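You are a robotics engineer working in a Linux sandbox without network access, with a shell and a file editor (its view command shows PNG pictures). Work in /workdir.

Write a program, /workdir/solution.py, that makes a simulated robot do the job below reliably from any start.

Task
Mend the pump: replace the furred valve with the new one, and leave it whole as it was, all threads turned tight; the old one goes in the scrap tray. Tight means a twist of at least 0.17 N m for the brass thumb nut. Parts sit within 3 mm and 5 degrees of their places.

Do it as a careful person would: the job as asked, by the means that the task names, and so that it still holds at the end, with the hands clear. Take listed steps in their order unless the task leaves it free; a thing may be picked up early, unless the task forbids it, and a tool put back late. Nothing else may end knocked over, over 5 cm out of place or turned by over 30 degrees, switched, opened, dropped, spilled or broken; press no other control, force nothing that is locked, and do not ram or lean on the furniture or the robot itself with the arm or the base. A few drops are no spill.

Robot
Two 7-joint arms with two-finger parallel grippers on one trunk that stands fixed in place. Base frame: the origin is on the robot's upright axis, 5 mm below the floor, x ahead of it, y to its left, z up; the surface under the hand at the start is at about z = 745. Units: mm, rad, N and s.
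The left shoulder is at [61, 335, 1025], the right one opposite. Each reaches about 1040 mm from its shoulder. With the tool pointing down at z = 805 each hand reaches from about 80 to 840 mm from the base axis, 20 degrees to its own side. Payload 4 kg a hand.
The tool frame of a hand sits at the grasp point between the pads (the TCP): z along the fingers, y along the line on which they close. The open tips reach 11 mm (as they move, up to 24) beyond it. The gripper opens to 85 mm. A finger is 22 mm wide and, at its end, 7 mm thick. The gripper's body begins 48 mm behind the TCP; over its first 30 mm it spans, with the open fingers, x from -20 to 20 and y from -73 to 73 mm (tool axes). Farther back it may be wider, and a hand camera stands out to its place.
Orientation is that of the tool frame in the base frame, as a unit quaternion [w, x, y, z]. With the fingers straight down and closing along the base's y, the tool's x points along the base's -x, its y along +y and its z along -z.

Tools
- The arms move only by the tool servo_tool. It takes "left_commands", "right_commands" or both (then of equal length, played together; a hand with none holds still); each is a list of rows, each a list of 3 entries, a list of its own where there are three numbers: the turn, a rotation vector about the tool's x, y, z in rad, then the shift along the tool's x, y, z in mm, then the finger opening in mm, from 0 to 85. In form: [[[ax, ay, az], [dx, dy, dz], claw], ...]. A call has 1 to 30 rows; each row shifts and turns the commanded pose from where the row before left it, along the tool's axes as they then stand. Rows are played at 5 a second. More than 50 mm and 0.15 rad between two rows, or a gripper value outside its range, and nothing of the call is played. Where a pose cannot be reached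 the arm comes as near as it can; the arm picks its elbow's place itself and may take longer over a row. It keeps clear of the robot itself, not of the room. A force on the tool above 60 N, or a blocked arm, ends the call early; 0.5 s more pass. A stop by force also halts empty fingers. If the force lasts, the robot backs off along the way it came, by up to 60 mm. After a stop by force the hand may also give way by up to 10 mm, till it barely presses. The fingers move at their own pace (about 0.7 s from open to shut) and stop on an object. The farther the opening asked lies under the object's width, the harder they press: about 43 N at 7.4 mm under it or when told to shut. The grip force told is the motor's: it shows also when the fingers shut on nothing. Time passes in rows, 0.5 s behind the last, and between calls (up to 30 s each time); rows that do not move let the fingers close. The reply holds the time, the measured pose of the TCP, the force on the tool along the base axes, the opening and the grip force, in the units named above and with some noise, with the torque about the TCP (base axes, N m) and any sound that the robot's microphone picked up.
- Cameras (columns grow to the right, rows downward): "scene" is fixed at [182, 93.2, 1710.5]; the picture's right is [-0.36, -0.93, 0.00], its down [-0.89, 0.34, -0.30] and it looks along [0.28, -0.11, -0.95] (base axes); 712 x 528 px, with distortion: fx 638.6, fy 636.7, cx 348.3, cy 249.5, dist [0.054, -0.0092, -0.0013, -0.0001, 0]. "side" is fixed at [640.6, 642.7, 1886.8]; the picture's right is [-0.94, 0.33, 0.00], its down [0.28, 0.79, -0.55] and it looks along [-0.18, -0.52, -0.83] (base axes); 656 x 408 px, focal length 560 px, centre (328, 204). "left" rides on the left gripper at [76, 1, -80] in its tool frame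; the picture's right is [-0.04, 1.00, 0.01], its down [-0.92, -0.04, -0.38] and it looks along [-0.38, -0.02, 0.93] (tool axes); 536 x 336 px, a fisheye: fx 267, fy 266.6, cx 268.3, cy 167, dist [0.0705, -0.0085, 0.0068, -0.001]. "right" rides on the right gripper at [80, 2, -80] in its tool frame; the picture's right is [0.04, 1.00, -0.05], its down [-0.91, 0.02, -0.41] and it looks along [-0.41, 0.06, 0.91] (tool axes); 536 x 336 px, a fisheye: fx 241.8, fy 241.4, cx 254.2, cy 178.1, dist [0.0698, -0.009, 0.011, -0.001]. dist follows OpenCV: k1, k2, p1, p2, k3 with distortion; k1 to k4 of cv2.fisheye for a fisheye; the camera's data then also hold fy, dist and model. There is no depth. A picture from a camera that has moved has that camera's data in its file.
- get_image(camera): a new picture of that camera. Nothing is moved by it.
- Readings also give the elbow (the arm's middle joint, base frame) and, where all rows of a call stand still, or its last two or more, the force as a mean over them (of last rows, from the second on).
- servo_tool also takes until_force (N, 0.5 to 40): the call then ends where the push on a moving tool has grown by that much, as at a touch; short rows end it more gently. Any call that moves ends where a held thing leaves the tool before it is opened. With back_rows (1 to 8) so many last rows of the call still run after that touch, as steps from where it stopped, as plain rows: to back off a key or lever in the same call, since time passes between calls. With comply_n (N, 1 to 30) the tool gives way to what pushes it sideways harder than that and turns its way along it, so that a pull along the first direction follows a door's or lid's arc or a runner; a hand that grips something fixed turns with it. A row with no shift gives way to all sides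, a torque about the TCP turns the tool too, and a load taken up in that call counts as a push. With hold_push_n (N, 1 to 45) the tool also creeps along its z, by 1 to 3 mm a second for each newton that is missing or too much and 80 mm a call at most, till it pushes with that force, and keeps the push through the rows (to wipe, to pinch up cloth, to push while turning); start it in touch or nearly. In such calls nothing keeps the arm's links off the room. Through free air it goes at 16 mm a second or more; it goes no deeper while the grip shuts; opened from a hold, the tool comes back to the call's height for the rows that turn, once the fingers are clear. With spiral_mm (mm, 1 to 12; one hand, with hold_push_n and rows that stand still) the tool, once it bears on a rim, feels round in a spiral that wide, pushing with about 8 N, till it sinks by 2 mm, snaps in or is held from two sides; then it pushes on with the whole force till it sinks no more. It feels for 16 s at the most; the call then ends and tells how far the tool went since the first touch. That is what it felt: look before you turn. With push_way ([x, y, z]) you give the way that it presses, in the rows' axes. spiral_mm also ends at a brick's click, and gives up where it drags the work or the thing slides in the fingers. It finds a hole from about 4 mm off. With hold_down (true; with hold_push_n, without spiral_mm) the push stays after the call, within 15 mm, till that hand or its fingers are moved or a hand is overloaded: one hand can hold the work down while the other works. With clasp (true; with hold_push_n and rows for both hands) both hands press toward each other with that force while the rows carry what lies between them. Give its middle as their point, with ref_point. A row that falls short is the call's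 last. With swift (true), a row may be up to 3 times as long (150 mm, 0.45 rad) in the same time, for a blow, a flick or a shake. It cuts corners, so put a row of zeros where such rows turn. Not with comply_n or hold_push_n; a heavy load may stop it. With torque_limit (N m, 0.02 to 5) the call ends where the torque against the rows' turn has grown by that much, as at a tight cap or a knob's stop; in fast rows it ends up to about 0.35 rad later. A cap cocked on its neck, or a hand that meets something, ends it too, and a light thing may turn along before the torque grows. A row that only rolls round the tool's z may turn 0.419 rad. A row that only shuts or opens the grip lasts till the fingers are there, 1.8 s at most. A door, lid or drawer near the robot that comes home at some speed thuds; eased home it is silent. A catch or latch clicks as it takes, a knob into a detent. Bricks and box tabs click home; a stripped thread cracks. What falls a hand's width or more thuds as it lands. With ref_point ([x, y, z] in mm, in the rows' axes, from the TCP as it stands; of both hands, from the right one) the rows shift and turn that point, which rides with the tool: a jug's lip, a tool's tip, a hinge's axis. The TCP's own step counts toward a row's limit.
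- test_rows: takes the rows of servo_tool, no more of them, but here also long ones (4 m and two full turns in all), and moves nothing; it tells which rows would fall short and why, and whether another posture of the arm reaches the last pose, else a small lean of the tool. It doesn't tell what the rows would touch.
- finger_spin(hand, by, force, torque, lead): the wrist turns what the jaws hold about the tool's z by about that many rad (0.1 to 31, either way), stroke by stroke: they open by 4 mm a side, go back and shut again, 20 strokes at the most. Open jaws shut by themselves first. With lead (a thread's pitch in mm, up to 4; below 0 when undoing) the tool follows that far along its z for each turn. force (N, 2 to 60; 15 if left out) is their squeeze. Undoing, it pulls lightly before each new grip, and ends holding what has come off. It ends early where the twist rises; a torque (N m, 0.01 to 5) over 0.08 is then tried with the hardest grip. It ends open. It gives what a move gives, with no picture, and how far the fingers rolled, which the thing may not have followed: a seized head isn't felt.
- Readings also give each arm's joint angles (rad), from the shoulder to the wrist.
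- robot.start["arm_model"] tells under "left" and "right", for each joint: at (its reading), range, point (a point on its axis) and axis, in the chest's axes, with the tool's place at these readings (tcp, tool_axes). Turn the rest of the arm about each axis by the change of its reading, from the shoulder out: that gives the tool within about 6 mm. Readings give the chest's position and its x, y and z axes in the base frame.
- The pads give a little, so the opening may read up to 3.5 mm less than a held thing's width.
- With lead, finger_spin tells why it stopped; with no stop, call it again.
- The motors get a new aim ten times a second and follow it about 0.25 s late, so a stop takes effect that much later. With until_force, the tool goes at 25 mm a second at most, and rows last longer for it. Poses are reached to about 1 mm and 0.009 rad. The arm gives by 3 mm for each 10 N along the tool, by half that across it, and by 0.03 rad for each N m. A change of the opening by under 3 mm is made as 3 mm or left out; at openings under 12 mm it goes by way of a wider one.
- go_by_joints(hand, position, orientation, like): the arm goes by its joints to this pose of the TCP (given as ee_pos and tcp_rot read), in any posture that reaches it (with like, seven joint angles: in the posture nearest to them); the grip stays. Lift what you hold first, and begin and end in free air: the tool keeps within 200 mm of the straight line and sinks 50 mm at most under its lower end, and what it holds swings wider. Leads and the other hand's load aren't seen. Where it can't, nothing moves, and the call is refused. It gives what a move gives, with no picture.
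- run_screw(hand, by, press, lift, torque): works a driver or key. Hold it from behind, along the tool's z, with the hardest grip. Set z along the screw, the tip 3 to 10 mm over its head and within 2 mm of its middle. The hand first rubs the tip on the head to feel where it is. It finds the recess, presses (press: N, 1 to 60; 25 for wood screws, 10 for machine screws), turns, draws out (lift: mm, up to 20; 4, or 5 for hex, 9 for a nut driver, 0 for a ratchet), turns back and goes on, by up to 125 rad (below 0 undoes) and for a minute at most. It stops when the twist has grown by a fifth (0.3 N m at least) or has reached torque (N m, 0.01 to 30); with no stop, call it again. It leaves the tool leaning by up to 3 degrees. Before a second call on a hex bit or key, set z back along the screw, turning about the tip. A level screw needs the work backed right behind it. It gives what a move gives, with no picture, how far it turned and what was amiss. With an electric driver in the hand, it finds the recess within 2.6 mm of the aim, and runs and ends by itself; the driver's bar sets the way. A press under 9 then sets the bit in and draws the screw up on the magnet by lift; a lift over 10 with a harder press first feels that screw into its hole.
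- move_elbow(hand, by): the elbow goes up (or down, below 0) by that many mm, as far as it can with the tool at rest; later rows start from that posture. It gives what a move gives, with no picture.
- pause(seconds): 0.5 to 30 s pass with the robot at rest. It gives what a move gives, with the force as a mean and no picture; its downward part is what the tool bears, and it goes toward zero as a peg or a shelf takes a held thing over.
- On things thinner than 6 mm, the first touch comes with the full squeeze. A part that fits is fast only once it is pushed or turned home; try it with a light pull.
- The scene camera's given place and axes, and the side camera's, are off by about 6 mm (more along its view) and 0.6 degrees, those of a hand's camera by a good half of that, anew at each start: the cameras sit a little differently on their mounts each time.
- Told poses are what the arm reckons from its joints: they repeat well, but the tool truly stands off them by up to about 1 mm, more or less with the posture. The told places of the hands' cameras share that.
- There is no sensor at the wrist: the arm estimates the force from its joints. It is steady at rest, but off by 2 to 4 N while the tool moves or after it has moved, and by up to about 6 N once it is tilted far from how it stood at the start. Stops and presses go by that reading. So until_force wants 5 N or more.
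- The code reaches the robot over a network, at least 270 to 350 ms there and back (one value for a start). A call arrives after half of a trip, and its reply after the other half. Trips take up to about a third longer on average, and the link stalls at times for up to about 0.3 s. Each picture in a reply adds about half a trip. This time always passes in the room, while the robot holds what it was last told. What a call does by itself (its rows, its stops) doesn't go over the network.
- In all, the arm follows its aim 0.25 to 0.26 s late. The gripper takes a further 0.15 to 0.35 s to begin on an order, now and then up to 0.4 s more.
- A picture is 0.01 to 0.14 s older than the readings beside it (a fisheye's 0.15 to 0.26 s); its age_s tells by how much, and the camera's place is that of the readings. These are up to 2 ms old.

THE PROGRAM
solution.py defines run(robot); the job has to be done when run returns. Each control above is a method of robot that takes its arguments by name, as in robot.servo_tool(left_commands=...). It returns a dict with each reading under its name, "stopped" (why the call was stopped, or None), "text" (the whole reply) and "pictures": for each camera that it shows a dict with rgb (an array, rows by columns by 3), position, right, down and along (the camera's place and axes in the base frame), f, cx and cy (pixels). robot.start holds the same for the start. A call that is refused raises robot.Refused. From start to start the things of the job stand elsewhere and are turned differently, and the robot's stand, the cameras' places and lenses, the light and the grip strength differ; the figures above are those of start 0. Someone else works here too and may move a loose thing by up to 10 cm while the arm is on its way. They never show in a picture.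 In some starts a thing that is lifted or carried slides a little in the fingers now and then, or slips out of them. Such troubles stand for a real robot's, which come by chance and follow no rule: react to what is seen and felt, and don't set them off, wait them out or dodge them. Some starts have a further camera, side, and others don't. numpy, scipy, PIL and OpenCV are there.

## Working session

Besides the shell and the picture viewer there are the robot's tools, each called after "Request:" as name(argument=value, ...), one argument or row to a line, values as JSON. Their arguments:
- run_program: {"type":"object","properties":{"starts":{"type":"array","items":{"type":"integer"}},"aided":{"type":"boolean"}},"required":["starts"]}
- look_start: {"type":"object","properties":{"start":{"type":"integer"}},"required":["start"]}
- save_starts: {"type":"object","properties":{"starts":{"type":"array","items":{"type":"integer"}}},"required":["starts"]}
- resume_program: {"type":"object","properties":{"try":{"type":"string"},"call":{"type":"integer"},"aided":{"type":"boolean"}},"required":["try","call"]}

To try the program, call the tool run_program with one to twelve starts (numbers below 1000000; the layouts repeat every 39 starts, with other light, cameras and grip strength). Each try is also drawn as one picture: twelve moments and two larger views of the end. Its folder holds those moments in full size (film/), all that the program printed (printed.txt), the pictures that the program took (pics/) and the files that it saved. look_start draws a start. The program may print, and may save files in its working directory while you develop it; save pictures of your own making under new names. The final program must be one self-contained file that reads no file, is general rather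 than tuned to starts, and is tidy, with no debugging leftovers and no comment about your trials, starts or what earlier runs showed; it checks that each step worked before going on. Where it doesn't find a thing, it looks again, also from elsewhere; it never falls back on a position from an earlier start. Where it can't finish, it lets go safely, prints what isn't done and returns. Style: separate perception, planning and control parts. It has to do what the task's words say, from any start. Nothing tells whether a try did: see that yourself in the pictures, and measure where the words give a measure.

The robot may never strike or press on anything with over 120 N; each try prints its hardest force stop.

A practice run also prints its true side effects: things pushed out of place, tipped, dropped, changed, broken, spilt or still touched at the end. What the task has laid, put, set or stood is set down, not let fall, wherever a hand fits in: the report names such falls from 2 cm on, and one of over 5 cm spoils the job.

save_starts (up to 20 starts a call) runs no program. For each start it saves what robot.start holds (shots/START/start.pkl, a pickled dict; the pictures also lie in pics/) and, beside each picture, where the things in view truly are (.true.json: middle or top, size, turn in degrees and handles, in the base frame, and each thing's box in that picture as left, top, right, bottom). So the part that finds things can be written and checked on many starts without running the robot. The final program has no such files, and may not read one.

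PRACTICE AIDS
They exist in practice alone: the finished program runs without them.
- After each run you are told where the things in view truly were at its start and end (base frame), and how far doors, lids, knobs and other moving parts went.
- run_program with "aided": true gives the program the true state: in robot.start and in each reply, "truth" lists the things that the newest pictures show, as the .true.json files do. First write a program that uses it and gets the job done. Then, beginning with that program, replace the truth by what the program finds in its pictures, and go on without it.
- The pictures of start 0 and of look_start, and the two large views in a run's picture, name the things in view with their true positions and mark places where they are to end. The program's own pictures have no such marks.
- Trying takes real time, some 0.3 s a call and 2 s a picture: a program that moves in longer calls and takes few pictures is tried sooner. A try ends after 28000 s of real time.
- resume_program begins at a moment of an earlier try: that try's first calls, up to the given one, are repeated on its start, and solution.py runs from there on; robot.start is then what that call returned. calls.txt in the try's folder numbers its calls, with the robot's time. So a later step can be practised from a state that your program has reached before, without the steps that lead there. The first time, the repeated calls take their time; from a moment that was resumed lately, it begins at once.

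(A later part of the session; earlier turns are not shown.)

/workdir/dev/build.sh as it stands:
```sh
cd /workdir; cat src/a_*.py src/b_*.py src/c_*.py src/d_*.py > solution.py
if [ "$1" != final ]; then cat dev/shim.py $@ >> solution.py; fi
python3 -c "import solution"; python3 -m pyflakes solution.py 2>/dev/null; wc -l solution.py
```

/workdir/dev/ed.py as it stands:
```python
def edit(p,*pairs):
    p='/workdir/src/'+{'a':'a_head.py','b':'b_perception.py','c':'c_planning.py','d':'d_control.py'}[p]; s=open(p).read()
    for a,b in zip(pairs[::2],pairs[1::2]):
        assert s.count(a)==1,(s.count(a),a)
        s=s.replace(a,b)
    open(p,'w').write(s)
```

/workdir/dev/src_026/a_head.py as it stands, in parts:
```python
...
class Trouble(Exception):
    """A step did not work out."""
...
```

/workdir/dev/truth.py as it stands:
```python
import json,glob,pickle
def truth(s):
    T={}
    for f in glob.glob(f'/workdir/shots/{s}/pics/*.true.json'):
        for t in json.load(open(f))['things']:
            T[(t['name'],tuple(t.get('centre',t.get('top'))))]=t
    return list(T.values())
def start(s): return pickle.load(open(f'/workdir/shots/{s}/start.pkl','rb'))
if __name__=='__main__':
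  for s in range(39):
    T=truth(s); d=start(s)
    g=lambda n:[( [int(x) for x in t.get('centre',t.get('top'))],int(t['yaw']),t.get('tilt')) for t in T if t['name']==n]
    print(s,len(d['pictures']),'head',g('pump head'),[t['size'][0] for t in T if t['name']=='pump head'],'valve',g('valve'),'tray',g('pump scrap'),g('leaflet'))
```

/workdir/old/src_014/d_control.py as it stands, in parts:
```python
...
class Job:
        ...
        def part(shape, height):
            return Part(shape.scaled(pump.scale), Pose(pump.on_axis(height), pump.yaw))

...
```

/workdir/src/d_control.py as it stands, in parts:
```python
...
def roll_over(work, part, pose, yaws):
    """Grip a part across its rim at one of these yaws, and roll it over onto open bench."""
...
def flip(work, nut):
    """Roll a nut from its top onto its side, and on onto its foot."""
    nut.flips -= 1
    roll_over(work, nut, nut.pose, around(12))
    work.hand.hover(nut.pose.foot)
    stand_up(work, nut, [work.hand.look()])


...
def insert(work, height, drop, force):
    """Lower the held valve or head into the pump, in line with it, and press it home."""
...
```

```bash
cd /workdir && cat dev/lg.sh; cat runs/030_start20/printed.txt | cut -c1-200 | tail -30; sh dev/lg.sh 030_start20 "missed" 14 3 1 220
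```

```text
# lg.sh run pattern before after [nth] [width]
f=/workdir/runs/$1/log.txt; n=$(grep -n -- "$2" $f | sed -n "${5:-1}p" | cut -d: -f1); sed -n "$((n-$3)),$((n+$4))p" $f | sed 's/  */ /g;s/the force on the tool changed.*/FORCE/;s/the torque grew.*/TORQUE/;s/ (\(left\|right\) hand)//;s/ q \[[^]]*\]//' | cut -c1-${6:-150}
DROP furred valve 1 4 r32 z158 ['d32 r1 z101 t0']
Setback: the furred valve slipped out of the fingers.
Setback: the fingers missed the new valve.
DROP valve 7 10 r121 z158 ['d33 r141 z13 t0']
Setback: the new valve slipped out of the fingers.
DROP pump head 4 7 r172 z158 ['d16 r163 z24 t0']
Setback: the pump head slipped out of the fingers.
real 620 s, clock 796, calls 302
 221 647.2 < measure Pose([628.4 159.3 732.6] yaw 51.3 tilt 2.8 s0.00)
 221 647.2 > pick_up new valve 2.99 0.00
 221 647.2 > reach_for new valve 2.99 0.00
 222 653.1 . l 22 [628.4 160.1 801.6] y171 l0.2 F [ 0.8 -0.6 -0.7] T 0.02 w 28.1 g 0.1
 223 653.1 PIC 45 pick_up [('valve', [628.0, 159.0, 746.0], 141.0, 0)]
 223 653.1 fit new valve 6 rays d [-0.5 0.1 -0.1] dyaw 0.0 [Pose([627.9 159.4 733.3] yaw 51.3 tilt 2.1 s0.00) 0.28]
 223 653.1 > seize new valve
 224 655.1 . l 3 [627.9 159.6 765.6] y171 l0.1 F [-0.1 2.3 0.1] T -0.08 w 28.1 g 0.1
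 224 655.1 > approach [627.9 159.4 747.4]
 225 656.8 . l 4 [628. 159.6 746.8] y171 l0.0 F [-0.9 1.4 0.4] T 0.04 w 28.1 g 0.1
 225 656.8 < approach False
 226 658.2 . l 1 [628. 159.6 747. ] y171 l0.1 F [-0.9 1.5 0.3] T 0.03 w 0.0 g 33.7
 227 659.9 . l 1 [628. 159.6 746.9] y171 l0.1 F [-0.9 1.6 0.4] T 0.03 w 28.1 g 0.1
 228 661.2 . l 2 [628.3 159.8 752.5] y171 l0.1 F [-0.7 1.7 -1.1] T 0.17 w 28.1 g 0.1
 228 661.2 ! seize Trouble('the fingers missed the new valve')
 228 661.2 ! pick_up Trouble('the fingers missed the new valve')
 228 661.2 ! fetch Trouble('the fingers missed the new valve')
 228 661.2 > fetch new valve [664.8 -4.2 873.2] 0.58
```

```bash
cd /workdir && cat dev/shim.py; cat dev/x8.py; awk 'length>100{print FILENAME": "FNR}' src/*.py
```

```text
# ---- development shim (never in the final file)
import pickle as _pk, time as _t, traceback as _tb
np.set_printoptions(precision=1, suppress=True, linewidth=250)
_log=open('log.txt','w'); _depth=[0]; _n=[0]; _calls=[0]; _clock=[0]
def _w(*a): print('%4d %6.1f'%(_calls[0],_clock[0]),' '*_depth[0],*a,file=_log,flush=True)
def _f(x):
    if isinstance(x,Part): return x.shape.name
    if isinstance(x,Shape): return x.name
    if isinstance(x,Pose): return 'Pose(%s yaw %.1f tilt %.1f s%.2f)'%(x.foot,np.degrees(x.yaw),np.degrees(x.tilt),x.score)
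    if isinstance(x,(float,np.floating)): return '%.2f'%x
    if isinstance(x,(list,tuple)): return '['+' '.join(map(_f,x[:4]))+']'
    if isinstance(x,(View,Ray)): return type(x).__name__
    if isinstance(x,Hand): return x.side
    if isinstance(x,partial): return x.func.__name__+str(x.keywords)
    if callable(x): return x.__name__
    return ' '.join(str(x).split())[:150]
def _traced(f,name):
    def g(self,*a,**k):
        _w('>',name,*map(_f,a),*map(_f,k.values())); _depth[0]+=1
        try: r=f(self,*a,**k)
        except Exception as e: _depth[0]-=1; _w('!',name,repr(e)[:200]); raise
        _depth[0]-=1
        if r is not None: _w('<',name,_f(r))
        return r
    return g
import inspect as _in
for _k,_v in list(globals().items()):
    if _in.isfunction(_v) and not _in.isgeneratorfunction(_v) and list(_in.signature(_v).parameters)[:1] in (['work'],['hand']) and _k not in ('free_hand','grip_anew','turn_and_pull'):
        globals()[_k]=_traced(_v,_k)
for _k in ('feel','approach'): setattr(Hand,_k,_traced(getattr(Hand,_k),_k))
_fp=fit_pose
def fit_pose(rays,shape,guess,spread):
    r=_fp(rays,shape,guess,spread); _w('  fit',shape.name,len(rays),'rays d',r[0].foot-guess.foot,'dyaw %.1f'%np.degrees(r[0].yaw-guess.yaw),_f(r)); return r
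_look=Hand.look
def _look2(self):
    r=self.robot.get_image(camera=self.side); P=r['pictures'][self.side]
    v=View(P,self.mount,(self.tip,self.axes,self.width))
    Q={k:x for k,x in P.items() if k!='rgb'}; Q.update(png=cv2.imencode('.png',P['rgb'])[1],tip=self.tip,R=self.axes,w=self.width,mount=self.mount,truth=r.get('truth'),tag=_in.stack()[1].function,held=self.hold and _f(self.hold.part),pump=self.pump and vars(self.pump))
    with open('views.pkl','ab') as f: _pk.dump(Q,f)
    T=[t for t in r.get('truth') or [] if t['name'] in('brass thumb nut','valve','furred valve','pump head') and apart(t['centre'],self.tip)<(20 if self.hold else 60)]
    _w('  PIC',_n[0],Q['tag'],[(t['name'][:7],t['centre'],t['yaw'],t['tilt']) for t in T] if Q['tag']!='survey' else ''); _n[0]+=1
    return v
Hand.look=_look2
class _Robot:
    def __init__(s,r): s.r=r; s.start=r.start; s.Refused=r.Refused
    def __getattr__(s,name):
        def g(**k):
            _calls[0]+=1
            try: r=getattr(s.r,name)(**k)
            except Exception as e: _w('REFUSED',name,e,str(k)[:1500]); raise
            if name=='servo_tool':
                d='left' if 'left_commands' in k else 'right'; _clock[0]=r['clock']; q=r[d+'_tcp_rot']
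                R=Rotation.from_quat(np.roll(q,-1)).as_matrix(); m=R@POINTING_DOWN
                notes=[l[:110] for l in r['text'].split('\n') if l and not l.startswith(('left_','right_','chest','clock','left joints','right joints'))]
                _w('   .',d[0],len(k[d+'_commands']),np.array(r[d+'_ee_pos'])+24*R[:,2],'y%.0f l%.1f'%(np.degrees(math.atan2(m[1,0]-m[0,1],m[0,0]+m[1,1])),np.degrees(math.acos(min(1,-R[2,2])))),'F',np.array(r[d+'_ft_force']),'T',r[d+'_torque'][2],'w',r[d+'_gripper_width'],'g',r[d+'_grasp_force'],'q',np.array(r[d+'_joint angles']),*notes)
            elif name!='get_image': _w('   CALL',name,r.get('left_joint angles'),r.get('right_joint angles'))
            return r
        return g
_run=run
def run(robot):
    t=_t.time()
    try: _run(_Robot(robot))
    except Exception: print(_tb.format_exc()[-1200:]); _w(_tb.format_exc())
    print('real %.0f s, clock %.0f, calls %d'%(_t.time()-t,_clock[0],_calls[0]))
_done=set()
def _want(part):
    n=part.shape.name
    if n=='thumb nut' or n in _done or (n=='pump head' and 'new valve' not in _done): return False
    _done.add(n); return True
ATTEMPTS=4
def _run(robot):
    global _rng
    _rng=np.random.default_rng(int(robot.start['left_ee_pos'][0]*100))
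    w=Work(robot)
    for st in STEPS[:11]:
        if not attempt(w,free_hand,st.action):
            print('FAILED',st.name)
            if st.vital: break
    attempt(w,free_hand); withdraw(w)
```

```bash
cd /workdir && sh dev/lg.sh 030_start20 "missed" 0 22 1 220
```

```text
 228 661.2 ! seize Trouble('the fingers missed the new valve')
 228 661.2 ! pick_up Trouble('the fingers missed the new valve')
 228 661.2 ! fetch Trouble('the fingers missed the new valve')
 228 661.2 > fetch new valve [664.8 -4.2 873.2] 0.58
 228 661.2 > locate new valve
 229 664.4 . l 8 [628.2 160.1 903.4] y171 l0.3 F [0.3 0.8 0.3] T 0.1 w 85.2 g 0.0
 230 664.4 PIC 46 search []
 230 664.4 > candidates new valve View
 230 664.4 > unexplained new valve View [Pose([700.5 203.4 733.4] yaw 48.4 tilt 0.0 s0.43)]
 230 664.4 < unexplained [Pose([700.5 203.4 733.4] yaw 48.4 tilt 0.0 s0.43)]
 230 664.4 < candidates [Pose([700.5 203.4 733.4] yaw 48.4 tilt 0.0 s0.43)]
 230 664.4 > measure new valve Pose([700.5 203.4 733.4] yaw 48.4 tilt 0.0 s0.43)
 231 668.6 . l 13 [745.2 196.5 902.9] y-100 l0.3 F [-0.5 0.2 -0.8] T 0.0 w 85.2 g 0.1
 232 668.6 PIC 47 measure [('valve', [700.0, 204.0, 746.0], 141.0, 0)]
 233 670.9 . l 3 [655.8 210.4 903.3] y-100 l0.2 F [-0.4 -0.9 0.6] T -0.04 w 85.2 g 0.0
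 234 670.9 PIC 48 measure [('valve', [700.0, 204.0, 746.0], 141.0, 0)]
 234 670.9 fit new valve 12 rays d [-0.1 0.1 -1.1] dyaw 2.1 [Pose([700.4 203.5 732.3] yaw 50.5 tilt 3.0 s0.00) 0.33]
 234 670.9 < measure Pose([700.4 203.5 732.3] yaw 50.5 tilt 3.0 s0.00)
 234 670.9 > pick_up new valve 2.98 0.00
 234 670.9 > reach_for new valve 2.98 0.00
 235 676.3 . l 19 [701.2 203.1 802.8] y171 l0.2 F [-1.3 0. -0.6] T 0.03 w 28.4 g 0.1
 236 676.3 PIC 49 pick_up [('valve', [700.0, 204.0, 746.0], 141.0, 0)]
 236 676.3 fit new valve 6 rays d [-0.3 0.6 -0.1] dyaw 0.0 [Pose([700.1 204.1 733.3] yaw 50.6 tilt 1.6 s0.00) 0.25]
```

```bash
cd /workdir && python3 - <<'E'
import sys; sys.path.insert(0,'/workdir/dev')
from ed import edit
edit('d',"""            flip(work, part)
            raise Trouble(f'the {shape.name} lay upside down')
""","""            part.flips -= 1
            if part.flips:
                flip(work, part)
                raise Trouble(f'the {shape.name} lay upside down')
            print(f'Not done: turn the {shape.name} the right way up.')
""","""    nut.flips -= 1
    roll_over(""","""    roll_over(""")
edit('c',"False, True, 4","False, True, 5")
E
grep -n flips src/*.py; sh dev/build.sh
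```

```text
src/c_planning.py:56:    flips: int = 0                      # goes that are left for getting it the right way up
src/c_planning.py:59:        self.pose, self.fitted, self.fallen, self.flips = Pose(place, 0.0), False, True, 5
src/d_control.py:584:        if part in work.nuts and part.flips and not tilt and shows_collar(view, shape, pose.foot):
src/d_control.py:585:            part.flips -= 1
src/d_control.py:586:            if part.flips:
1879 solution.py
```

Request:
run_program(
  starts=[7817,7818,7819,7820,7821,7823,7825,7827,7829,7830,7832,7833],
)

```text
start 7817: the program ran to its end; ended at 1099 s after 357 calls; force stops 0; side effects: none; picture: runs/031_start7817/film.png
truly, at the start (base frame, mm): valve middle [494.0, 126.0, 757.0], turned 166.0 degrees; pump head middle [579.0, 2.0, 857.0], turned -76.0 degrees; brass thumb nut middle [616.0, 11.0, 856.0], turned 178.0 degrees; brass thumb nut middle [534.0, 30.0, 856.0], turned -76.0 degrees; brass thumb nut middle [551.0, -43.0, 856.0], turned -76.0 degrees; pump scrap top [572.0, -159.0, 750.0], turned 146.0 degrees; spacer tube middle [603.0, -304.0, 796.0], turned -76.0 degrees; scrap tray middle [572.0, -159.0, 758.0], turned 146.0 degrees; sealing washer middle [533.0, -338.0, 750.0], turned -55.0 degrees; spacer tube middle [615.0, -354.0, 796.0], turned -76.0 degrees; sealing washer middle [524.0, -390.0, 750.0], turned -77.0 degrees; spacer tube middle [627.0, -405.0, 796.0], turned -76.0 degrees; spacer holder middle [615.0, -354.0, 759.0], turned -76.0 degrees; leaflet middle [817.0, 68.0, 887.0], turned -77.0 degrees
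truly, at the end (base frame, mm): valve middle [570.0, 0.0, 841.0], turned 164.0 degrees; pump head middle [579.0, 3.0, 857.0], turned -77.0 degrees; brass thumb nut middle [616.0, 11.0, 856.0], turned 146.0 degrees; brass thumb nut middle [534.0, 30.0, 856.0], turned -72.0 degrees; brass thumb nut middle [551.0, -43.0, 856.0], turned -167.0 degrees; furred valve middle [570.0, -159.0, 761.0], turned -76.0 degrees; pump scrap top [572.0, -159.0, 750.0], turned 146.0 degrees; sealing washer middle [529.0, -538.0, 750.0], turned -66.0 degrees; thumb nut middle [611.0, -552.0, 753.0], turned -96.0 degrees; spacer tube middle [627.0, -405.0, 796.0], turned -76.0 degrees; sealing washer middle [524.0, -390.0, 750.0], turned -77.0 degrees; spacer tube middle [615.0, -354.0, 796.0], turned -76.0 degrees; sealing washer middle [533.0, -338.0, 750.0], turned -55.0 degrees; spacer tube middle [603.0, -304.0, 796.0], turned -76.0 degrees; spacer holder middle [615.0, -354.0, 759.0], turned -76.0 degrees
Setback: there is no free place on the bench.
The pump is mended.
real 1064 s, clock 1099, calls 357

start 7818: the program ran to its end; ended at 1175 s after 374 calls; force stops 0; side effects: none; picture: runs/031_start7818/film.png
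truly, at the start (base frame, mm): valve middle [372.0, 101.0, 742.0], turned -96.0 degrees; pump head middle [439.0, -38.0, 845.0], turned -90.0 degrees; brass thumb nut middle [478.0, -38.0, 844.0], turned 120.0 degrees; brass thumb nut middle [400.0, 1.0, 845.0], turned 16.0 degrees; brass thumb nut middle [400.0, -76.0, 844.0], turned -156.0 degrees; pump scrap top [350.0, -165.0, 734.0], turned 67.0 degrees; spacer tube middle [356.0, -317.0, 778.0], turned -79.0 degrees; spacer tube middle [365.0, -365.0, 778.0], turned -79.0 degrees; spacer tube middle [374.0, -414.0, 778.0], turned -79.0 degrees; vent dome middle [551.0, -364.0, 749.0], turned -57.0 degrees; spacer holder middle [365.0, -365.0, 743.0], turned -79.0 degrees; scrap tray middle [350.0, -165.0, 742.0], turned 67.0 degrees; sealing washer middle [301.0, -408.0, 734.0], turned -87.0 degrees; sealing washer middle [310.0, -469.0, 734.0], turned -44.0 degrees; leaflet middle [759.0, -97.0, 863.0], turned -88.0 degrees; sealing washer middle [278.0, -546.0, 734.0], turned -98.0 degrees
truly, at the end (base frame, mm): valve middle [430.0, -37.0, 828.0], turned -90.0 degrees; pump head middle [439.0, -38.0, 845.0], turned -90.0 degrees; brass thumb nut middle [478.0, -38.0, 843.0], turned -167.0 degrees; brass thumb nut middle [400.0, 1.0, 843.0], turned 154.0 degrees; brass thumb nut middle [400.0, -76.0, 843.0], turned -21.0 degrees; furred valve middle [349.0, -164.0, 746.0], turned -130.0 degrees; pump scrap top [350.0, -165.0, 734.0], turned 67.0 degrees; vent base middle [430.0, -627.0, 779.0], turned -136.0 degrees; spacer tube middle [374.0, -414.0, 778.0], turned -79.0 degrees; thumb nut middle [283.0, -636.0, 738.0], turned -80.0 degrees; spacer tube middle [365.0, -365.0, 778.0], turned -79.0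 degrees; sealing washer middle [278.0, -546.0, 734.0], turned -98.0 degrees; sealing washer middle [310.0, -469.0, 734.0], turned -44.0 degrees; fly screen middle [518.0, -791.0, 767.0], turned -122.0 degrees; sealing washer middle [301.0, -408.0, 734.0], turned -87.0 degrees; spacer tube middle [356.0, -317.0, 778.0], turned -79.0 degrees
The pump is mended.
real 1126 s, clock 1175, calls 374

start 7819: the program ran to its end; ended at 1160 s after 375 calls; force stops 0; side effects: none; picture: runs/031_start7819/film.png
truly, at the start (base frame, mm): valve middle [404.0, -8.0, 749.0], turned -1.0 degrees; pump head middle [468.0, -162.0, 852.0], turned -104.0 degrees; brass thumb nut middle [507.0, -172.0, 851.0], turned -58.0 degrees; brass thumb nut middle [439.0, -116.0, 851.0], turned -138.0 degrees; brass thumb nut middle [421.0, -190.0, 851.0], turned -95.0 degrees; pump scrap top [573.0, -195.0, 741.0], turned -128.0 degrees; vent dome middle [484.0, -476.0, 758.0], turned -67.0 degrees; spacer tube middle [347.0, -434.0, 787.0], turned -118.0 degrees; spacer tube middle [323.0, -479.0, 787.0], turned -118.0 degrees; spacer tube middle [299.0, -524.0, 787.0], turned -118.0 degrees; spacer holder middle [323.0, -479.0, 751.0], turned -118.0 degrees; scrap tray middle [573.0, -195.0, 749.0], turned -128.0 degrees; red plug middle [800.0, 112.0, 744.0], turned -104.0 degrees; leaflet middle [798.0, -226.0, 860.0], turned -106.0 degrees; white plug middle [817.0, 180.0, 744.0], turned -104.0 degrees; sealing washer middle [222.0, -451.0, 741.0], turned -91.0 degrees
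truly, at the end (base frame, mm): valve middle [460.0, -160.0, 835.0], turned 16.0 degrees; pump head middle [469.0, -162.0, 852.0], turned -104.0 degrees; brass thumb nut middle [507.0, -172.0, 850.0], turned -149.0 degrees; brass thumb nut middle [439.0, -116.0, 850.0], turned 18.0 degrees; brass thumb nut middle [421.0, -190.0, 850.0], turned 66.0 degrees; furred valve middle [573.0, -193.0, 753.0], turned -134.0 degrees; pump scrap top [573.0, -195.0, 741.0], turned -128.0 degrees; spacer tube middle [299.0, -524.0, 787.0], turned -118.0 degrees; spacer tube middle [323.0, -479.0, 787.0], turned -118.0 degrees; spacer tube middle [347.0, -434.0, 787.0], turned -118.0 degrees; vent dome middle [484.0, -476.0, 758.0], turned -67.0 degrees; vent base middle [416.0, -723.0, 786.0], turned -49.0 degrees; spacer holder middle [323.0, -479.0, 751.0], turned -118.0 degrees; sealing washer middle [246.0, -643.0, 741.0], turned -60.0 degrees; leaflet middle [637.0, -782.0, 860.0], turned -98.0 degrees; sealing washer middle [203.0, -541.0, 741.0], turned -99.0 degrees
The pump is mended.
real 1153 s, clock 1160, calls 375

start 7820: the program ran to its end; ended at 1232 s after 422 calls; force stops 0; side effects: none; picture: runs/031_start7820/film.png
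truly, at the start (base frame, mm): valve middle [628.0, 159.0, 746.0], turned 141.0 degrees; pump head middle [673.0, 1.0, 851.0], turned -57.0 degrees; brass thumb nut middle [706.0, 23.0, 850.0], turned -143.0 degrees; brass thumb nut middle [618.0, 11.0, 849.0], turned -57.0 degrees; brass thumb nut middle [661.0, -54.0, 851.0], turned 110.0 degrees; pump scrap top [706.0, -160.0, 738.0], turned 97.0 degrees; spacer tube middle [700.0, -309.0, 782.0], turned -15.0 degrees; scrap tray middle [706.0, -160.0, 746.0], turned 97.0 degrees; spacer tube middle [747.0, -322.0, 782.0], turned -15.0 degrees; spacer holder middle [747.0, -322.0, 747.0], turned -15.0 degrees; spacer tube middle [795.0, -335.0, 782.0], turned -15.0 degrees
truly, at the end (base frame, mm): valve middle [665.0, -5.0, 834.0], turned 124.0 degrees; pump head middle [673.0, 1.0, 851.0], turned -57.0 degrees; brass thumb nut middle [706.0, 23.0, 849.0], turned 99.0 degrees; brass thumb nut middle [618.0, 11.0, 849.0], turned 73.0 degrees; brass thumb nut middle [661.0, -54.0, 849.0], turned 30.0 degrees; furred valve middle [707.0, -160.0, 750.0], turned -56.0 degrees; pump scrap top [706.0, -160.0, 738.0], turned 97.0 degrees; white plug middle [658.0, 489.0, 740.0], turned -57.0 degrees; red plug middle [697.0, 430.0, 740.0], turned -57.0 degrees
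Setback: no pump is in sight.
Setback: no pump is in sight.
The pump is mended.
real 1077 s, clock 1232, calls 422

start 7821: the program ran to its end; ended at 1300 s after 406 calls; force stops 0; side effects: none; picture: runs/031_start7821/film.png
truly, at the start (base frame, mm): valve middle [316.0, -3.0, 746.0], turned -86.0 degrees; pump head middle [449.0, 99.0, 849.0], turned -79.0 degrees; brass thumb nut middle [488.0, 107.0, 848.0], turned -79.0 degrees; brass thumb nut middle [403.0, 130.0, 848.0], turned -79.0 degrees; brass thumb nut middle [418.0, 54.0, 848.0], turned 120.0 degrees; pump scrap top [322.0, 122.0, 738.0], turned -148.0 degrees; spacer tube middle [404.0, -183.0, 781.0], turned -52.0 degrees; spacer tube middle [434.0, -222.0, 781.0], turned -52.0 degrees; scrap tray middle [322.0, 122.0, 746.0], turned -148.0 degrees; spacer tube middle [464.0, -260.0, 781.0], turned -52.0 degrees; spacer holder middle [434.0, -222.0, 746.0], turned -52.0 degrees
truly, at the end (base frame, mm): valve middle [440.0, 97.0, 833.0], turned -79.0 degrees; pump head middle [450.0, 99.0, 849.0], turned -79.0 degrees; brass thumb nut middle [488.0, 107.0, 848.0], turned 103.0 degrees; brass thumb nut middle [403.0, 130.0, 848.0], turned 122.0 degrees; brass thumb nut middle [418.0, 54.0, 848.0], turned -4.0 degrees; furred valve middle [323.0, 121.0, 749.0], turned -159.0 degrees; pump scrap top [322.0, 122.0, 738.0], turned -148.0 degrees; thumb nut middle [464.0, -491.0, 741.0], turned -129.0 degrees; sealing washer middle [419.0, -406.0, 738.0], turned -37.0 degrees; fan wheel middle [570.0, -714.0, 744.0], turned -79.0 degrees; white plug middle [624.0, 555.0, 740.0], turned -79.0 degrees; vent base middle [614.0, -448.0, 782.0], turned -55.0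 degrees; red plug middle [637.0, 486.0, 740.0], turned -79.0 degrees; sealing washer middle [356.0, -362.0, 738.0], turned -104.0 degrees; spacer tube middle [464.0, -260.0, 781.0], turned -52.0 degrees; fly screen middle [732.0, -652.0, 768.0], turned -59.0 degrees
The pump is mended.
real 1274 s, clock 1300, calls 406

start 7823: the program ran to its end; ended at 1246 s after 408 calls; force stops 0; side effects: none; picture: runs/031_start7823/film.png
truly, at the start (base frame, mm): valve middle [389.0, -12.0, 755.0], turned -95.0 degrees; pump head middle [506.0, -22.0, 858.0], turned -57.0 degrees; brass thumb nut middle [539.0, 0.0, 856.0], turned -57.0 degrees; brass thumb nut middle [452.0, -11.0, 856.0], turned -57.0 degrees; brass thumb nut middle [494.0, -75.0, 858.0], turned -15.0 degrees; pump scrap top [594.0, 97.0, 747.0], turned -92.0 degrees; spacer tube middle [638.0, -335.0, 788.0], turned -35.0 degrees; scrap tray middle [594.0, 97.0, 755.0], turned -92.0 degrees; spacer tube middle [676.0, -362.0, 788.0], turned -35.0 degrees
truly, at the end (base frame, mm): valve middle [498.0, -26.0, 841.0], turned -117.0 degrees; pump head middle [506.0, -21.0, 858.0], turned -57.0 degrees; brass thumb nut middle [539.0, 0.0, 856.0], turned -170.0 degrees; brass thumb nut middle [452.0, -11.0, 856.0], turned -176.0 degrees; brass thumb nut middle [494.0, -75.0, 856.0], turned 38.0 degrees; furred valve middle [596.0, 97.0, 759.0], turned -57.0 degrees; pump scrap top [594.0, 97.0, 747.0], turned -92.0 degrees; white plug middle [494.0, 467.0, 749.0], turned -57.0 degrees; red plug middle [533.0, 408.0, 749.0], turned -57.0 degrees; sealing washer middle [641.0, -520.0, 747.0], turned -38.0 degrees; sealing washer middle [600.0, -409.0, 747.0], turned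 -24.0 degrees; sealing washer middle [664.0, -470.0, 747.0], turned -72.0 degrees; spacer tube middle [638.0, -335.0, 788.0], turned -35.0 degrees; spacer tube middle [676.0, -362.0, 788.0], turned -35.0 degrees; spacer tube middle [714.0, -388.0, 788.0], turned -35.0 degrees
Setback: the new valve slipped out of the fingers.
Setback: the new valve is no longer where it was.
Setback: the pump head did not go home.
The pump is mended.
real 1214 s, clock 1246, calls 408

start 7825: the program ran to its end; ended at 3026 s after 1360 calls; force stops 0; side effects: none; picture: runs/031_start7825/film.png
truly, at the start (base frame, mm): valve middle [528.0, 55.0, 742.0], turned -21.0 degrees; pump head middle [483.0, -78.0, 845.0], turned -96.0 degrees; brass thumb nut middle [522.0, -82.0, 844.0], turned -96.0 degrees; brass thumb nut middle [447.0, -36.0, 844.0], turned -177.0 degrees; brass thumb nut middle [440.0, -112.0, 844.0], turned -96.0 degrees; pump scrap top [595.0, -89.0, 734.0], turned -107.0 degrees; spacer tube middle [355.0, -425.0, 776.0], turned -67.0 degrees; spacer tube middle [374.0, -469.0, 776.0], turned -67.0 degrees; spacer tube middle [393.0, -513.0, 776.0], turned -67.0 degrees; vent dome middle [511.0, -460.0, 751.0], turned -106.0 degrees; sealing washer middle [291.0, -376.0, 734.0], turned -87.0 degrees; spacer holder middle [374.0, -469.0, 743.0], turned -67.0 degrees; sealing washer middle [324.0, -519.0, 734.0], turned -72.0 degrees; sealing washer middle [275.0, -500.0, 734.0], turned -142.0 degrees; scrap tray middle [595.0, -89.0, 742.0], turned -107.0 degrees; leaflet middle [779.0, -184.0, 873.0], turned -95.0 degrees
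truly, at the end (base frame, mm): valve middle [473.0, -77.0, 829.0], turned -35.0 degrees; pump head middle [483.0, -78.0, 845.0], turned -96.0 degrees; brass thumb nut middle [522.0, -82.0, 844.0], turned 81.0 degrees; brass thumb nut middle [447.0, -36.0, 844.0], turned 52.0 degrees; brass thumb nut middle [285.0, -435.0, 742.0], turned 119.0 degrees; furred valve middle [597.0, -87.0, 745.0], turned -116.0 degrees; pump scrap top [595.0, -89.0, 734.0], turned -107.0 degrees; spacer tube middle [393.0, -514.0, 776.0], turned -66.0 degrees; spacer tube middle [374.0, -470.0, 776.0], turned -66.0 degrees; spacer tube middle [354.0, -427.0, 776.0], turned -65.0 degrees; vent base middle [467.0, -685.0, 779.0], turned -64.0 degrees; thumb nut middle [316.0, -571.0, 738.0], turned -139.0 degrees; vent dome middle [511.0, -460.0, 751.0], turned -106.0 degrees; spacer holder middle [374.0, -471.0, 743.0], turned -66.0 degrees; sealing washer middle [324.0, -519.0, 734.0], turned -72.0 degrees; sealing washer middle [275.0, -500.0, 734.0], turned -142.0 degrees
Setback: the thumb nuts could not be measured.
Setback: the thumb nuts could not be measured.
Setback: the thumb nuts could not be measured.
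Setback: the thumb nuts could not be measured.
Setback: the thumb nuts could not be measured.
Setback: the thumb nuts could not be measured.
Setback: the thumb nuts could not be measured.
Setback: the thumb nuts could not be measured.
Setback: the thumb nut slipped out of the fingers.
Setback: the fingers missed the new valve.
Setback: the thumb nut slipped out of the fingers.
Setback: the fingers missed the thumb nut.
Setback: the right arm falls short of its aim.
Setback: the right arm falls short of its aim.
Setback: the right arm falls short of its aim.
Setback: the right arm falls short of its aim.
Setback: the right arm falls short of its aim.
Setback: the right arm falls short of its aim.
Setback: the right arm falls short of its aim.
Setback: the right arm falls short of its aim.
Not done: screw on thumb nut 3.
real 2462 s, clock 3026, calls 1360

start 7827: the program ran to its end; ended at 1087 s after 375 calls; force stops 0; side effects: none; picture: runs/031_start7827/film.png
truly, at the start (base frame, mm): valve middle [430.0, 111.0, 751.0], turned 162.0 degrees; pump head middle [494.0, -54.0, 852.0], turned -76.0 degrees; brass thumb nut middle [531.0, -44.0, 850.0], turned -76.0 degrees; brass thumb nut middle [447.0, -27.0, 852.0], turned -179.0 degrees; brass thumb nut middle [466.0, -99.0, 851.0], turned -61.0 degrees; pump scrap top [610.0, -57.0, 743.0], turned 178.0 degrees; spacer tube middle [504.0, -306.0, 788.0], turned -74.0 degrees; spacer tube middle [518.0, -354.0, 788.0], turned -74.0 degrees; spacer tube middle [532.0, -402.0, 788.0], turned -74.0 degrees; spacer holder middle [518.0, -354.0, 752.0], turned -74.0 degrees; scrap tray middle [610.0, -57.0, 751.0], turned 178.0 degrees; sealing washer middle [457.0, -412.0, 744.0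], turned -121.0 degrees
truly, at the end (base frame, mm): valve middle [485.0, -56.0, 836.0], turned 164.0 degrees; pump head middle [494.0, -54.0, 852.0], turned -76.0 degrees; brass thumb nut middle [531.0, -44.0, 850.0], turned 114.0 degrees; brass thumb nut middle [447.0, -27.0, 850.0], turned -34.0 degrees; brass thumb nut middle [466.0, -99.0, 850.0], turned 179.0 degrees; furred valve middle [611.0, -59.0, 755.0], turned -82.0 degrees; pump scrap top [610.0, -57.0, 743.0], turned 178.0 degrees; thumb nut middle [464.0, -604.0, 747.0], turned -58.0 degrees; sealing washer middle [430.0, -519.0, 744.0], turned -63.0 degrees; sealing washer middle [499.0, -550.0, 744.0], turned -103.0 degrees; spacer tube middle [532.0, -402.0, 788.0], turned -74.0 degrees; sealing washer middle [457.0, -412.0, 744.0], turned -121.0 degrees; spacer tube middle [518.0, -354.0, 788.0], turned -74.0 degrees; vent base middle [642.0, -580.0, 788.0], turned -28.0 degrees; spacer tube middle [504.0, -306.0, 788.0], turned -74.0 degrees; spacer holder middle [518.0, -354.0, 752.0], turned -74.0 degrees
Setback: the thumb nut slipped out of the fingers.
Setback: the pump head has shifted in the fingers.
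Setback: the pump head is no longer where it was.
The pump is mended.
real 1067 s, clock 1087, calls 375

start 7829: the program ran to its end; ended at 1088 s after 361 calls; force stops 0; side effects: none; picture: runs/031_start7829/film.png
truly, at the start (base frame, mm): valve middle [451.0, 136.0, 741.0], turned -9.0 degrees; pump head middle [451.0, -69.0, 841.0], turned -82.0 degrees; brass thumb nut middle [489.0, -64.0, 840.0], turned -82.0 degrees; brass thumb nut middle [408.0, -37.0, 840.0], turned -82.0 degrees; brass thumb nut middle [418.0, -111.0, 841.0], turned -3.0 degrees; pump scrap top [555.0, -13.0, 734.0], turned 153.0 degrees; spacer tube middle [434.0, -317.0, 782.0], turned -89.0 degrees; spacer tube middle [435.0, -371.0, 782.0], turned -89.0 degrees; scrap tray middle [555.0, -13.0, 742.0], turned 153.0 degrees; spacer tube middle [436.0, -425.0, 782.0], turned -89.0 degrees; spacer holder middle [435.0, -371.0, 744.0], turned -89.0 degrees; red plug middle [660.0, 307.0, 736.0], turned -82.0 degrees; vent dome middle [617.0, -360.0, 751.0], turned -100.0 degrees; sealing washer middle [363.0, -427.0, 734.0], turned -100.0 degrees; white plug middle [651.0, 377.0, 736.0], turned -82.0 degrees
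truly, at the end (base frame, mm): valve middle [442.0, -70.0, 825.0], turned -22.0 degrees; pump head middle [451.0, -69.0, 841.0], turned -82.0 degrees; brass thumb nut middle [489.0, -64.0, 840.0], turned -160.0 degrees; brass thumb nut middle [408.0, -37.0, 840.0], turned 172.0 degrees; brass thumb nut middle [418.0, -111.0, 840.0], turned 76.0 degrees; furred valve middle [553.0, -13.0, 745.0], turned -82.0 degrees; pump scrap top [555.0, -13.0, 734.0], turned 153.0 degrees; spacer tube middle [436.0, -425.0, 782.0], turned -89.0 degrees; thumb nut middle [408.0, -658.0, 737.0], turned -39.0 degrees; sealing washer middle [369.0, -539.0, 734.0], turned -116.0 degrees; sealing washer middle [410.0, -496.0, 734.0], turned -54.0 degrees; spacer tube middle [435.0, -371.0, 782.0], turned -89.0 degrees; vent base middle [585.0, -578.0, 779.0], turned -68.0 degrees; sealing washer middle [363.0, -427.0, 734.0], turned -100.0 degrees; spacer tube middle [434.0, -317.0, 782.0], turned -89.0 degrees; spacer holder middle [435.0, -371.0, 744.0], turned -89.0 degrees
Setback: the thumb nut slipped out of the fingers.
The pump is mended.
real 1093 s, clock 1088, calls 361

start 7830: the program ran to its end; ended at 1109 s after 379 calls; force stops 0; side effects: none; picture: runs/031_start7830/film.png
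truly, at the start (base frame, mm): valve middle [330.0, 117.0, 753.0], turned 154.0 degrees; pump head middle [420.0, -45.0, 854.0], turned -85.0 degrees; brass thumb nut middle [458.0, -42.0, 853.0], turned 23.0 degrees; brass thumb nut middle [378.0, -12.0, 854.0], turned -121.0 degrees; brass thumb nut middle [385.0, -86.0, 853.0], turned -127.0 degrees; pump scrap top [444.0, -193.0, 746.0], turned -74.0 degrees; scrap tray middle [444.0, -193.0, 754.0], turned -74.0 degrees; spacer tube middle [365.0, -385.0, 792.0], turned -79.0 degrees; spacer tube middle [375.0, -437.0, 792.0], turned -79.0 degrees; vent dome middle [513.0, -411.0, 762.0], turned -50.0 degrees; spacer tube middle [385.0, -488.0, 792.0], turned -79.0 degrees
truly, at the end (base frame, mm): valve middle [411.0, -46.0, 837.0], turned 156.0 degrees; pump head middle [420.0, -45.0, 854.0], turned -85.0 degrees; brass thumb nut middle [458.0, -42.0, 852.0], turned 78.0 degrees; brass thumb nut middle [378.0, -12.0, 852.0], turned 78.0 degrees; brass thumb nut middle [385.0, -86.0, 852.0], turned 8.0 degrees; furred valve middle [444.0, -193.0, 757.0], turned -85.0 degrees; pump scrap top [444.0, -193.0, 746.0], turned -74.0 degrees; spacer tube middle [385.0, -488.0, 792.0], turned -79.0 degrees; spacer tube middle [375.0, -437.0, 792.0], turned -79.0 degrees; thumb nut middle [374.0, -582.0, 749.0], turned -74.0 degrees; vent base middle [524.0, -634.0, 790.0], turned -69.0 degrees; sealing washer middle [335.0, -550.0, 746.0], turned -64.0 degrees; spacer tube middle [365.0, -385.0, 792.0], turned -79.0 degrees; spacer holder middle [375.0, -437.0, 755.0], turned -79.0 degrees; sealing washer middle [302.0, -485.0, 746.0], turned -83.0 degrees; vent dome middle [513.0, -411.0, 762.0], turned -50.0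 degrees
The pump is mended.
real 1134 s, clock 1108, calls 379

start 7832: the program ran to its end; ended at 1189 s after 402 calls; force stops 0; side effects: none; picture: runs/031_start7832/film.png
truly, at the start (base frame, mm): valve middle [596.0, 24.0, 751.0], turned 28.0 degrees; pump head middle [487.0, 45.0, 855.0], turned -76.0 degrees; brass thumb nut middle [525.0, 54.0, 854.0], turned 85.0 degrees; brass thumb nut middle [439.0, 73.0, 854.0], turned -76.0 degrees; brass thumb nut middle [458.0, -3.0, 854.0], turned -76.0 degrees; pump scrap top [458.0, -98.0, 743.0], turned 70.0 degrees; spacer tube middle [527.0, -244.0, 787.0], turned -95.0 degrees; spacer tube middle [523.0, -294.0, 787.0], turned -95.0 degrees; spacer tube middle [518.0, -344.0, 787.0], turned -95.0 degrees; spacer holder middle [523.0, -294.0, 752.0], turned -95.0 degrees; sealing washer middle [399.0, -319.0, 743.0], turned -30.0 degrees; scrap tray middle [458.0, -98.0, 751.0], turned 70.0 degrees; vent dome middle [655.0, -305.0, 758.0], turned -5.0 degrees; sealing washer middle [424.0, -421.0, 743.0], turned -67.0 degrees; sealing washer middle [512.0, -442.0, 743.0], turned -84.0 degrees
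truly, at the end (base frame, mm): valve middle [478.0, 42.0, 839.0], turned 44.0 degrees; pump head middle [487.0, 45.0, 855.0], turned -75.0 degrees; brass thumb nut middle [525.0, 54.0, 854.0], turned -69.0 degrees; brass thumb nut middle [439.0, 73.0, 854.0], turned 72.0 degrees; brass thumb nut middle [458.0, -3.0, 854.0], turned 58.0 degrees; furred valve middle [459.0, -99.0, 755.0], turned -76.0 degrees; pump scrap top [458.0, -98.0, 743.0], turned 70.0 degrees; thumb nut middle [472.0, -578.0, 746.0], turned -87.0 degrees; sealing washer middle [424.0, -421.0, 743.0], turned -67.0 degrees; sealing washer middle [512.0, -442.0, 743.0], turned -84.0 degrees; spacer tube middle [518.0, -344.0, 787.0], turned -95.0 degrees; vent base middle [636.0, -528.0, 787.0], turned -98.0 degrees; white plug middle [634.0, 510.0, 745.0], turned -76.0 degrees; spacer tube middle [523.0, -294.0, 787.0], turned -95.0 degrees; red plug middle [651.0, 442.0, 745.0], turned -76.0 degrees; sealing washer middle [399.0, -319.0, 743.0], turned -30.0 degrees
Setback: the pump head has shifted in the fingers.
The pump is mended.
real 1244 s, clock 1189, calls 402

start 7833: the program ran to its end; ended at 1078 s after 354 calls; force stops 0; side effects: none; picture: runs/031_start7833/film.png
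truly, at the start (base frame, mm): valve middle [619.0, -20.0, 757.0], turned 78.0 degrees; pump head middle [461.0, -55.0, 856.0], turned -85.0 degrees; brass thumb nut middle [499.0, -52.0, 854.0], turned 7.0 degrees; brass thumb nut middle [421.0, -21.0, 855.0], turned 65.0 degrees; brass thumb nut middle [427.0, -95.0, 855.0], turned -59.0 degrees; pump scrap top [375.0, 71.0, 749.0], turned -161.0 degrees; spacer tube middle [379.0, -310.0, 796.0], turned -77.0 degrees; scrap tray middle [375.0, 71.0, 757.0], turned -161.0 degrees; spacer tube middle [391.0, -361.0, 796.0], turned -77.0 degrees; spacer tube middle [403.0, -412.0, 796.0], turned -77.0 degrees; spacer holder middle [391.0, -361.0, 759.0], turned -77.0 degrees; vent dome middle [597.0, -432.0, 765.0], turned -11.0 degrees; sealing washer middle [312.0, -428.0, 750.0], turned -64.0 degrees; sealing washer middle [395.0, -486.0, 750.0], turned -61.0 degrees; red plug middle [689.0, 310.0, 752.0], turned -85.0 degrees
truly, at the end (base frame, mm): valve middle [453.0, -55.0, 840.0], turned 95.0 degrees; pump head middle [462.0, -55.0, 856.0], turned -85.0 degrees; brass thumb nut middle [499.0, -52.0, 854.0], turned 127.0 degrees; brass thumb nut middle [421.0, -21.0, 854.0], turned -179.0 degrees; brass thumb nut middle [427.0, -95.0, 854.0], turned 104.0 degrees; furred valve middle [375.0, 70.0, 761.0], turned -85.0 degrees; pump scrap top [375.0, 71.0, 749.0], turned -161.0 degrees; thumb nut middle [418.0, -586.0, 753.0], turned -118.0 degrees; spacer tube middle [403.0, -412.0, 796.0], turned -77.0 degrees; sealing washer middle [395.0, -486.0, 750.0], turned -61.0 degrees; sealing washer middle [328.0, -604.0, 750.0], turned -48.0 degrees; spacer tube middle [391.0, -361.0, 796.0], turned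 -77.0 degrees; vent base middle [587.0, -633.0, 794.0], turned -80.0 degrees; sealing washer middle [312.0, -428.0, 750.0], turned -64.0 degrees; vent dome middle [597.0, -432.0, 765.0], turned -11.0 degrees; spacer holder middle [391.0, -361.0, 759.0], turned -77.0 degrees
The pump is mended.
real 1049 s, clock 1078, calls 354
```

```bash
cd /workdir && cat dev/lib.py; grep -n "^ *[0-9]* *[0-9.]* *[<>!]" runs/031_start7825/log.txt | sed 's/  */ /g' | cut -c1-170 | head -60
```

```text
import glob,pickle,sys,time
for f in sorted(glob.glob('/workdir/src/[a-d]_*.py')): exec(compile(open(f).read(),f,'exec'))
np.set_printoptions(precision=2, suppress=True, linewidth=200)
from truth import truth,start
S=[13,20,36,19,28,7,8,21,3,6,24,30]
def load(s,side): return pickle.load(open(f'/workdir/runs/013_start{s}/{side}_pics.pkl','rb'))
def things(T,n): return [t for t in (T['truth'] if isinstance(T,dict) else T) if t['name']==n]
def circ(N):
    N=np.array(N); return np.linalg.solve(np.c_[2*N[:,:2],np.ones(3)],(N[:,:2]**2).sum(1))[:2]
def save(name,ims,cols):
    ims=[np.clip(i if i.ndim==3 else np.dstack([i*255.]*3),0,255).astype(np.uint8) for i in ims]
    while len(ims)%cols: ims.append(ims[0]*0)
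    cv2.imwrite(name,np.vstack([np.hstack(ims[i:i+cols]) for i in range(0,len(ims),cols)])[...,::-1])
def V(P,mount=np.zeros(6)): return View(P,mount,(P['tip'],P['R'],P['w']) if P.get('model')=='fisheye' and 'w' in P else None)
def views(d):
    out=[]
    with open(f'/workdir/runs/{d}/views.pkl','rb') as f:
        while 1:
            try: Q=pickle.load(f)
            except EOFError: return out
            Q['rgb']=cv2.imdecode(Q['png'],1); Q['v']=V(Q,Q['mount']); out.append(Q)
1: 0 0.0 > attempt free_hand measure_pump
2: 0 0.0 > sight_pump
9: 6 24.4 < sight_pump Pose([459. -75. 745.] yaw 355.0 tilt 0.0 s0.74)
10: 6 24.4 > survey [[ 507.1 -79.2 864.6] [ 432.7 -34.5 864.6] [ 426.1 -110.3 864.6]] {}
25: 20 47.3 ! survey Trouble('the thumb nuts could not be measured')
26: 20 47.3 > sight_pump
30: 23 60.1 < sight_pump Pose([459. -75. 745.] yaw 355.0 tilt 0.0 s0.75)
31: 23 60.1 > survey [[ 507.1 -79.2 864.6] [ 432.7 -34.5 864.6] [ 426.1 -110.3 864.6]] {}
46: 37 83.0 ! survey Trouble('the thumb nuts could not be measured')
47: 37 83.0 > sight_pump
51: 40 95.8 < sight_pump Pose([459. -75. 745.] yaw 355.0 tilt 0.0 s0.74)
52: 40 95.8 > survey [[ 507.1 -79.2 864.6] [ 432.7 -34.5 864.6] [ 426.1 -110.3 864.6]] {}
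67: 54 118.9 ! survey Trouble('the thumb nuts could not be measured')
68: 54 118.9 > sight_pump
72: 57 132.4 < sight_pump Pose([459. -75. 745.] yaw 355.0 tilt 0.0 s0.76)
73: 57 132.4 > survey [[ 507.1 -79.2 864.6] [ 432.7 -34.5 864.6] [ 426.1 -110.3 864.6]] {}
88: 71 155.4 ! survey Trouble('the thumb nuts could not be measured')
89: 71 155.4 > sight_pump
93: 74 168.6 < sight_pump Pose([459. -75. 745.] yaw 355.0 tilt 0.0 s0.75)
94: 74 168.6 > survey [[ 507.1 -79.2 864.6] [ 432.7 -34.5 864.6] [ 426.1 -110.3 864.6]] {}
109: 88 191.6 ! survey Trouble('the thumb nuts could not be measured')
110: 88 191.6 > sight_pump
114: 91 205.3 < sight_pump Pose([459. -75. 745.] yaw 355.0 tilt 0.0 s0.76)
115: 91 205.3 > survey [[ 507.1 -79.2 864.6] [ 432.7 -34.5 864.6] [ 426.1 -110.3 864.6]] {}
130: 105 228.4 ! survey Trouble('the thumb nuts could not be measured')
131: 105 228.4 > sight_pump
135: 108 241.5 < sight_pump Pose([459. -75. 745.] yaw 355.0 tilt 0.0 s0.76)
136: 108 241.5 > survey [[ 507.1 -79.2 864.6] [ 432.7 -34.5 864.6] [ 426.1 -110.3 864.6]] {}
151: 122 264.6 ! survey Trouble('the thumb nuts could not be measured')
152: 122 264.6 > sight_pump
156: 125 277.6 < sight_pump Pose([459. -75. 745.] yaw 355.0 tilt 0.0 s0.75)
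157: 125 277.6 > survey [[ 507.1 -79.2 864.6] [ 432.7 -34.5 864.6] [ 426.1 -110.3 864.6]] {}
172: 139 300.6 ! survey Trouble('the thumb nuts could not be measured')
173: 139 300.6 > sight_pump
177: 142 313.7 < sight_pump Pose([461. -75. 745.] yaw 355.0 tilt 0.0 s0.75)
178: 142 313.7 > survey [[ 509.1 -79.2 864.6] [ 434.7 -34.5 864.6] [ 428.1 -110.3 864.6]] {}
193: 156 336.7 < survey [[Ray Ray Ray Ray] [[ 523.1 -82.3 843. ] [ 448.4 -36.2 843.7] [ 440.8 -112.8 842.7]]]
195: 157 339.9 > feel 843.68 12
196: 157 339.9 > approach [448.4 -36.2 825.7] 1.50 5.00 30.00
198: 158 342.4 < approach True
199: 158 342.4 < feel 8.02
201: 159 344.7 > feel 867.44 4
202: 159 344.7 > approach [474.5 -77.5 857.4] 1.50 5.00 14.00
204: 160 347.2 < approach True
205: 160 347.2 < feel -0.04
207: 161 351.7 > feel 729.93 6
208: 161 351.7 > approach [ 456.5 -211.5 717.9] 1.50 5.00 18.00
210: 162 354.4 < approach True
211: 162 354.4 < feel 0.37
212: 162 354.4 > take_stock [View View View View]
213: 162 354.4 < attempt True
214: 162 354.4 > attempt free_hand show_other_hand
216: 163 361.1 > survey [[ 523. -82.3 850.9] [ 448.4 -36.2 851.7] [ 440.9 -112.7 850.7]] {0: np.float64(850.9492202212139), 1: np.float64(851.6739005920244), 2: np.float6
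232: 178 387.6 < survey [[Ray Ray Ray Ray] [[ 522. -82.5 851. ] [ 448.1 -36.1 851.6] [ 439.7 -112.2 850.7]]]
234: 179 390.1 > feel 867.40 4
235: 179 390.1 > approach [473.6 -77.3 857.4] 1.50 5.00 14.00
237: 180 392.7 < approach True
238: 180 392.7 < feel -0.10
241: 182 399.2 < attempt True
242: 182 399.2 > attempt free_hand find_supplies
```

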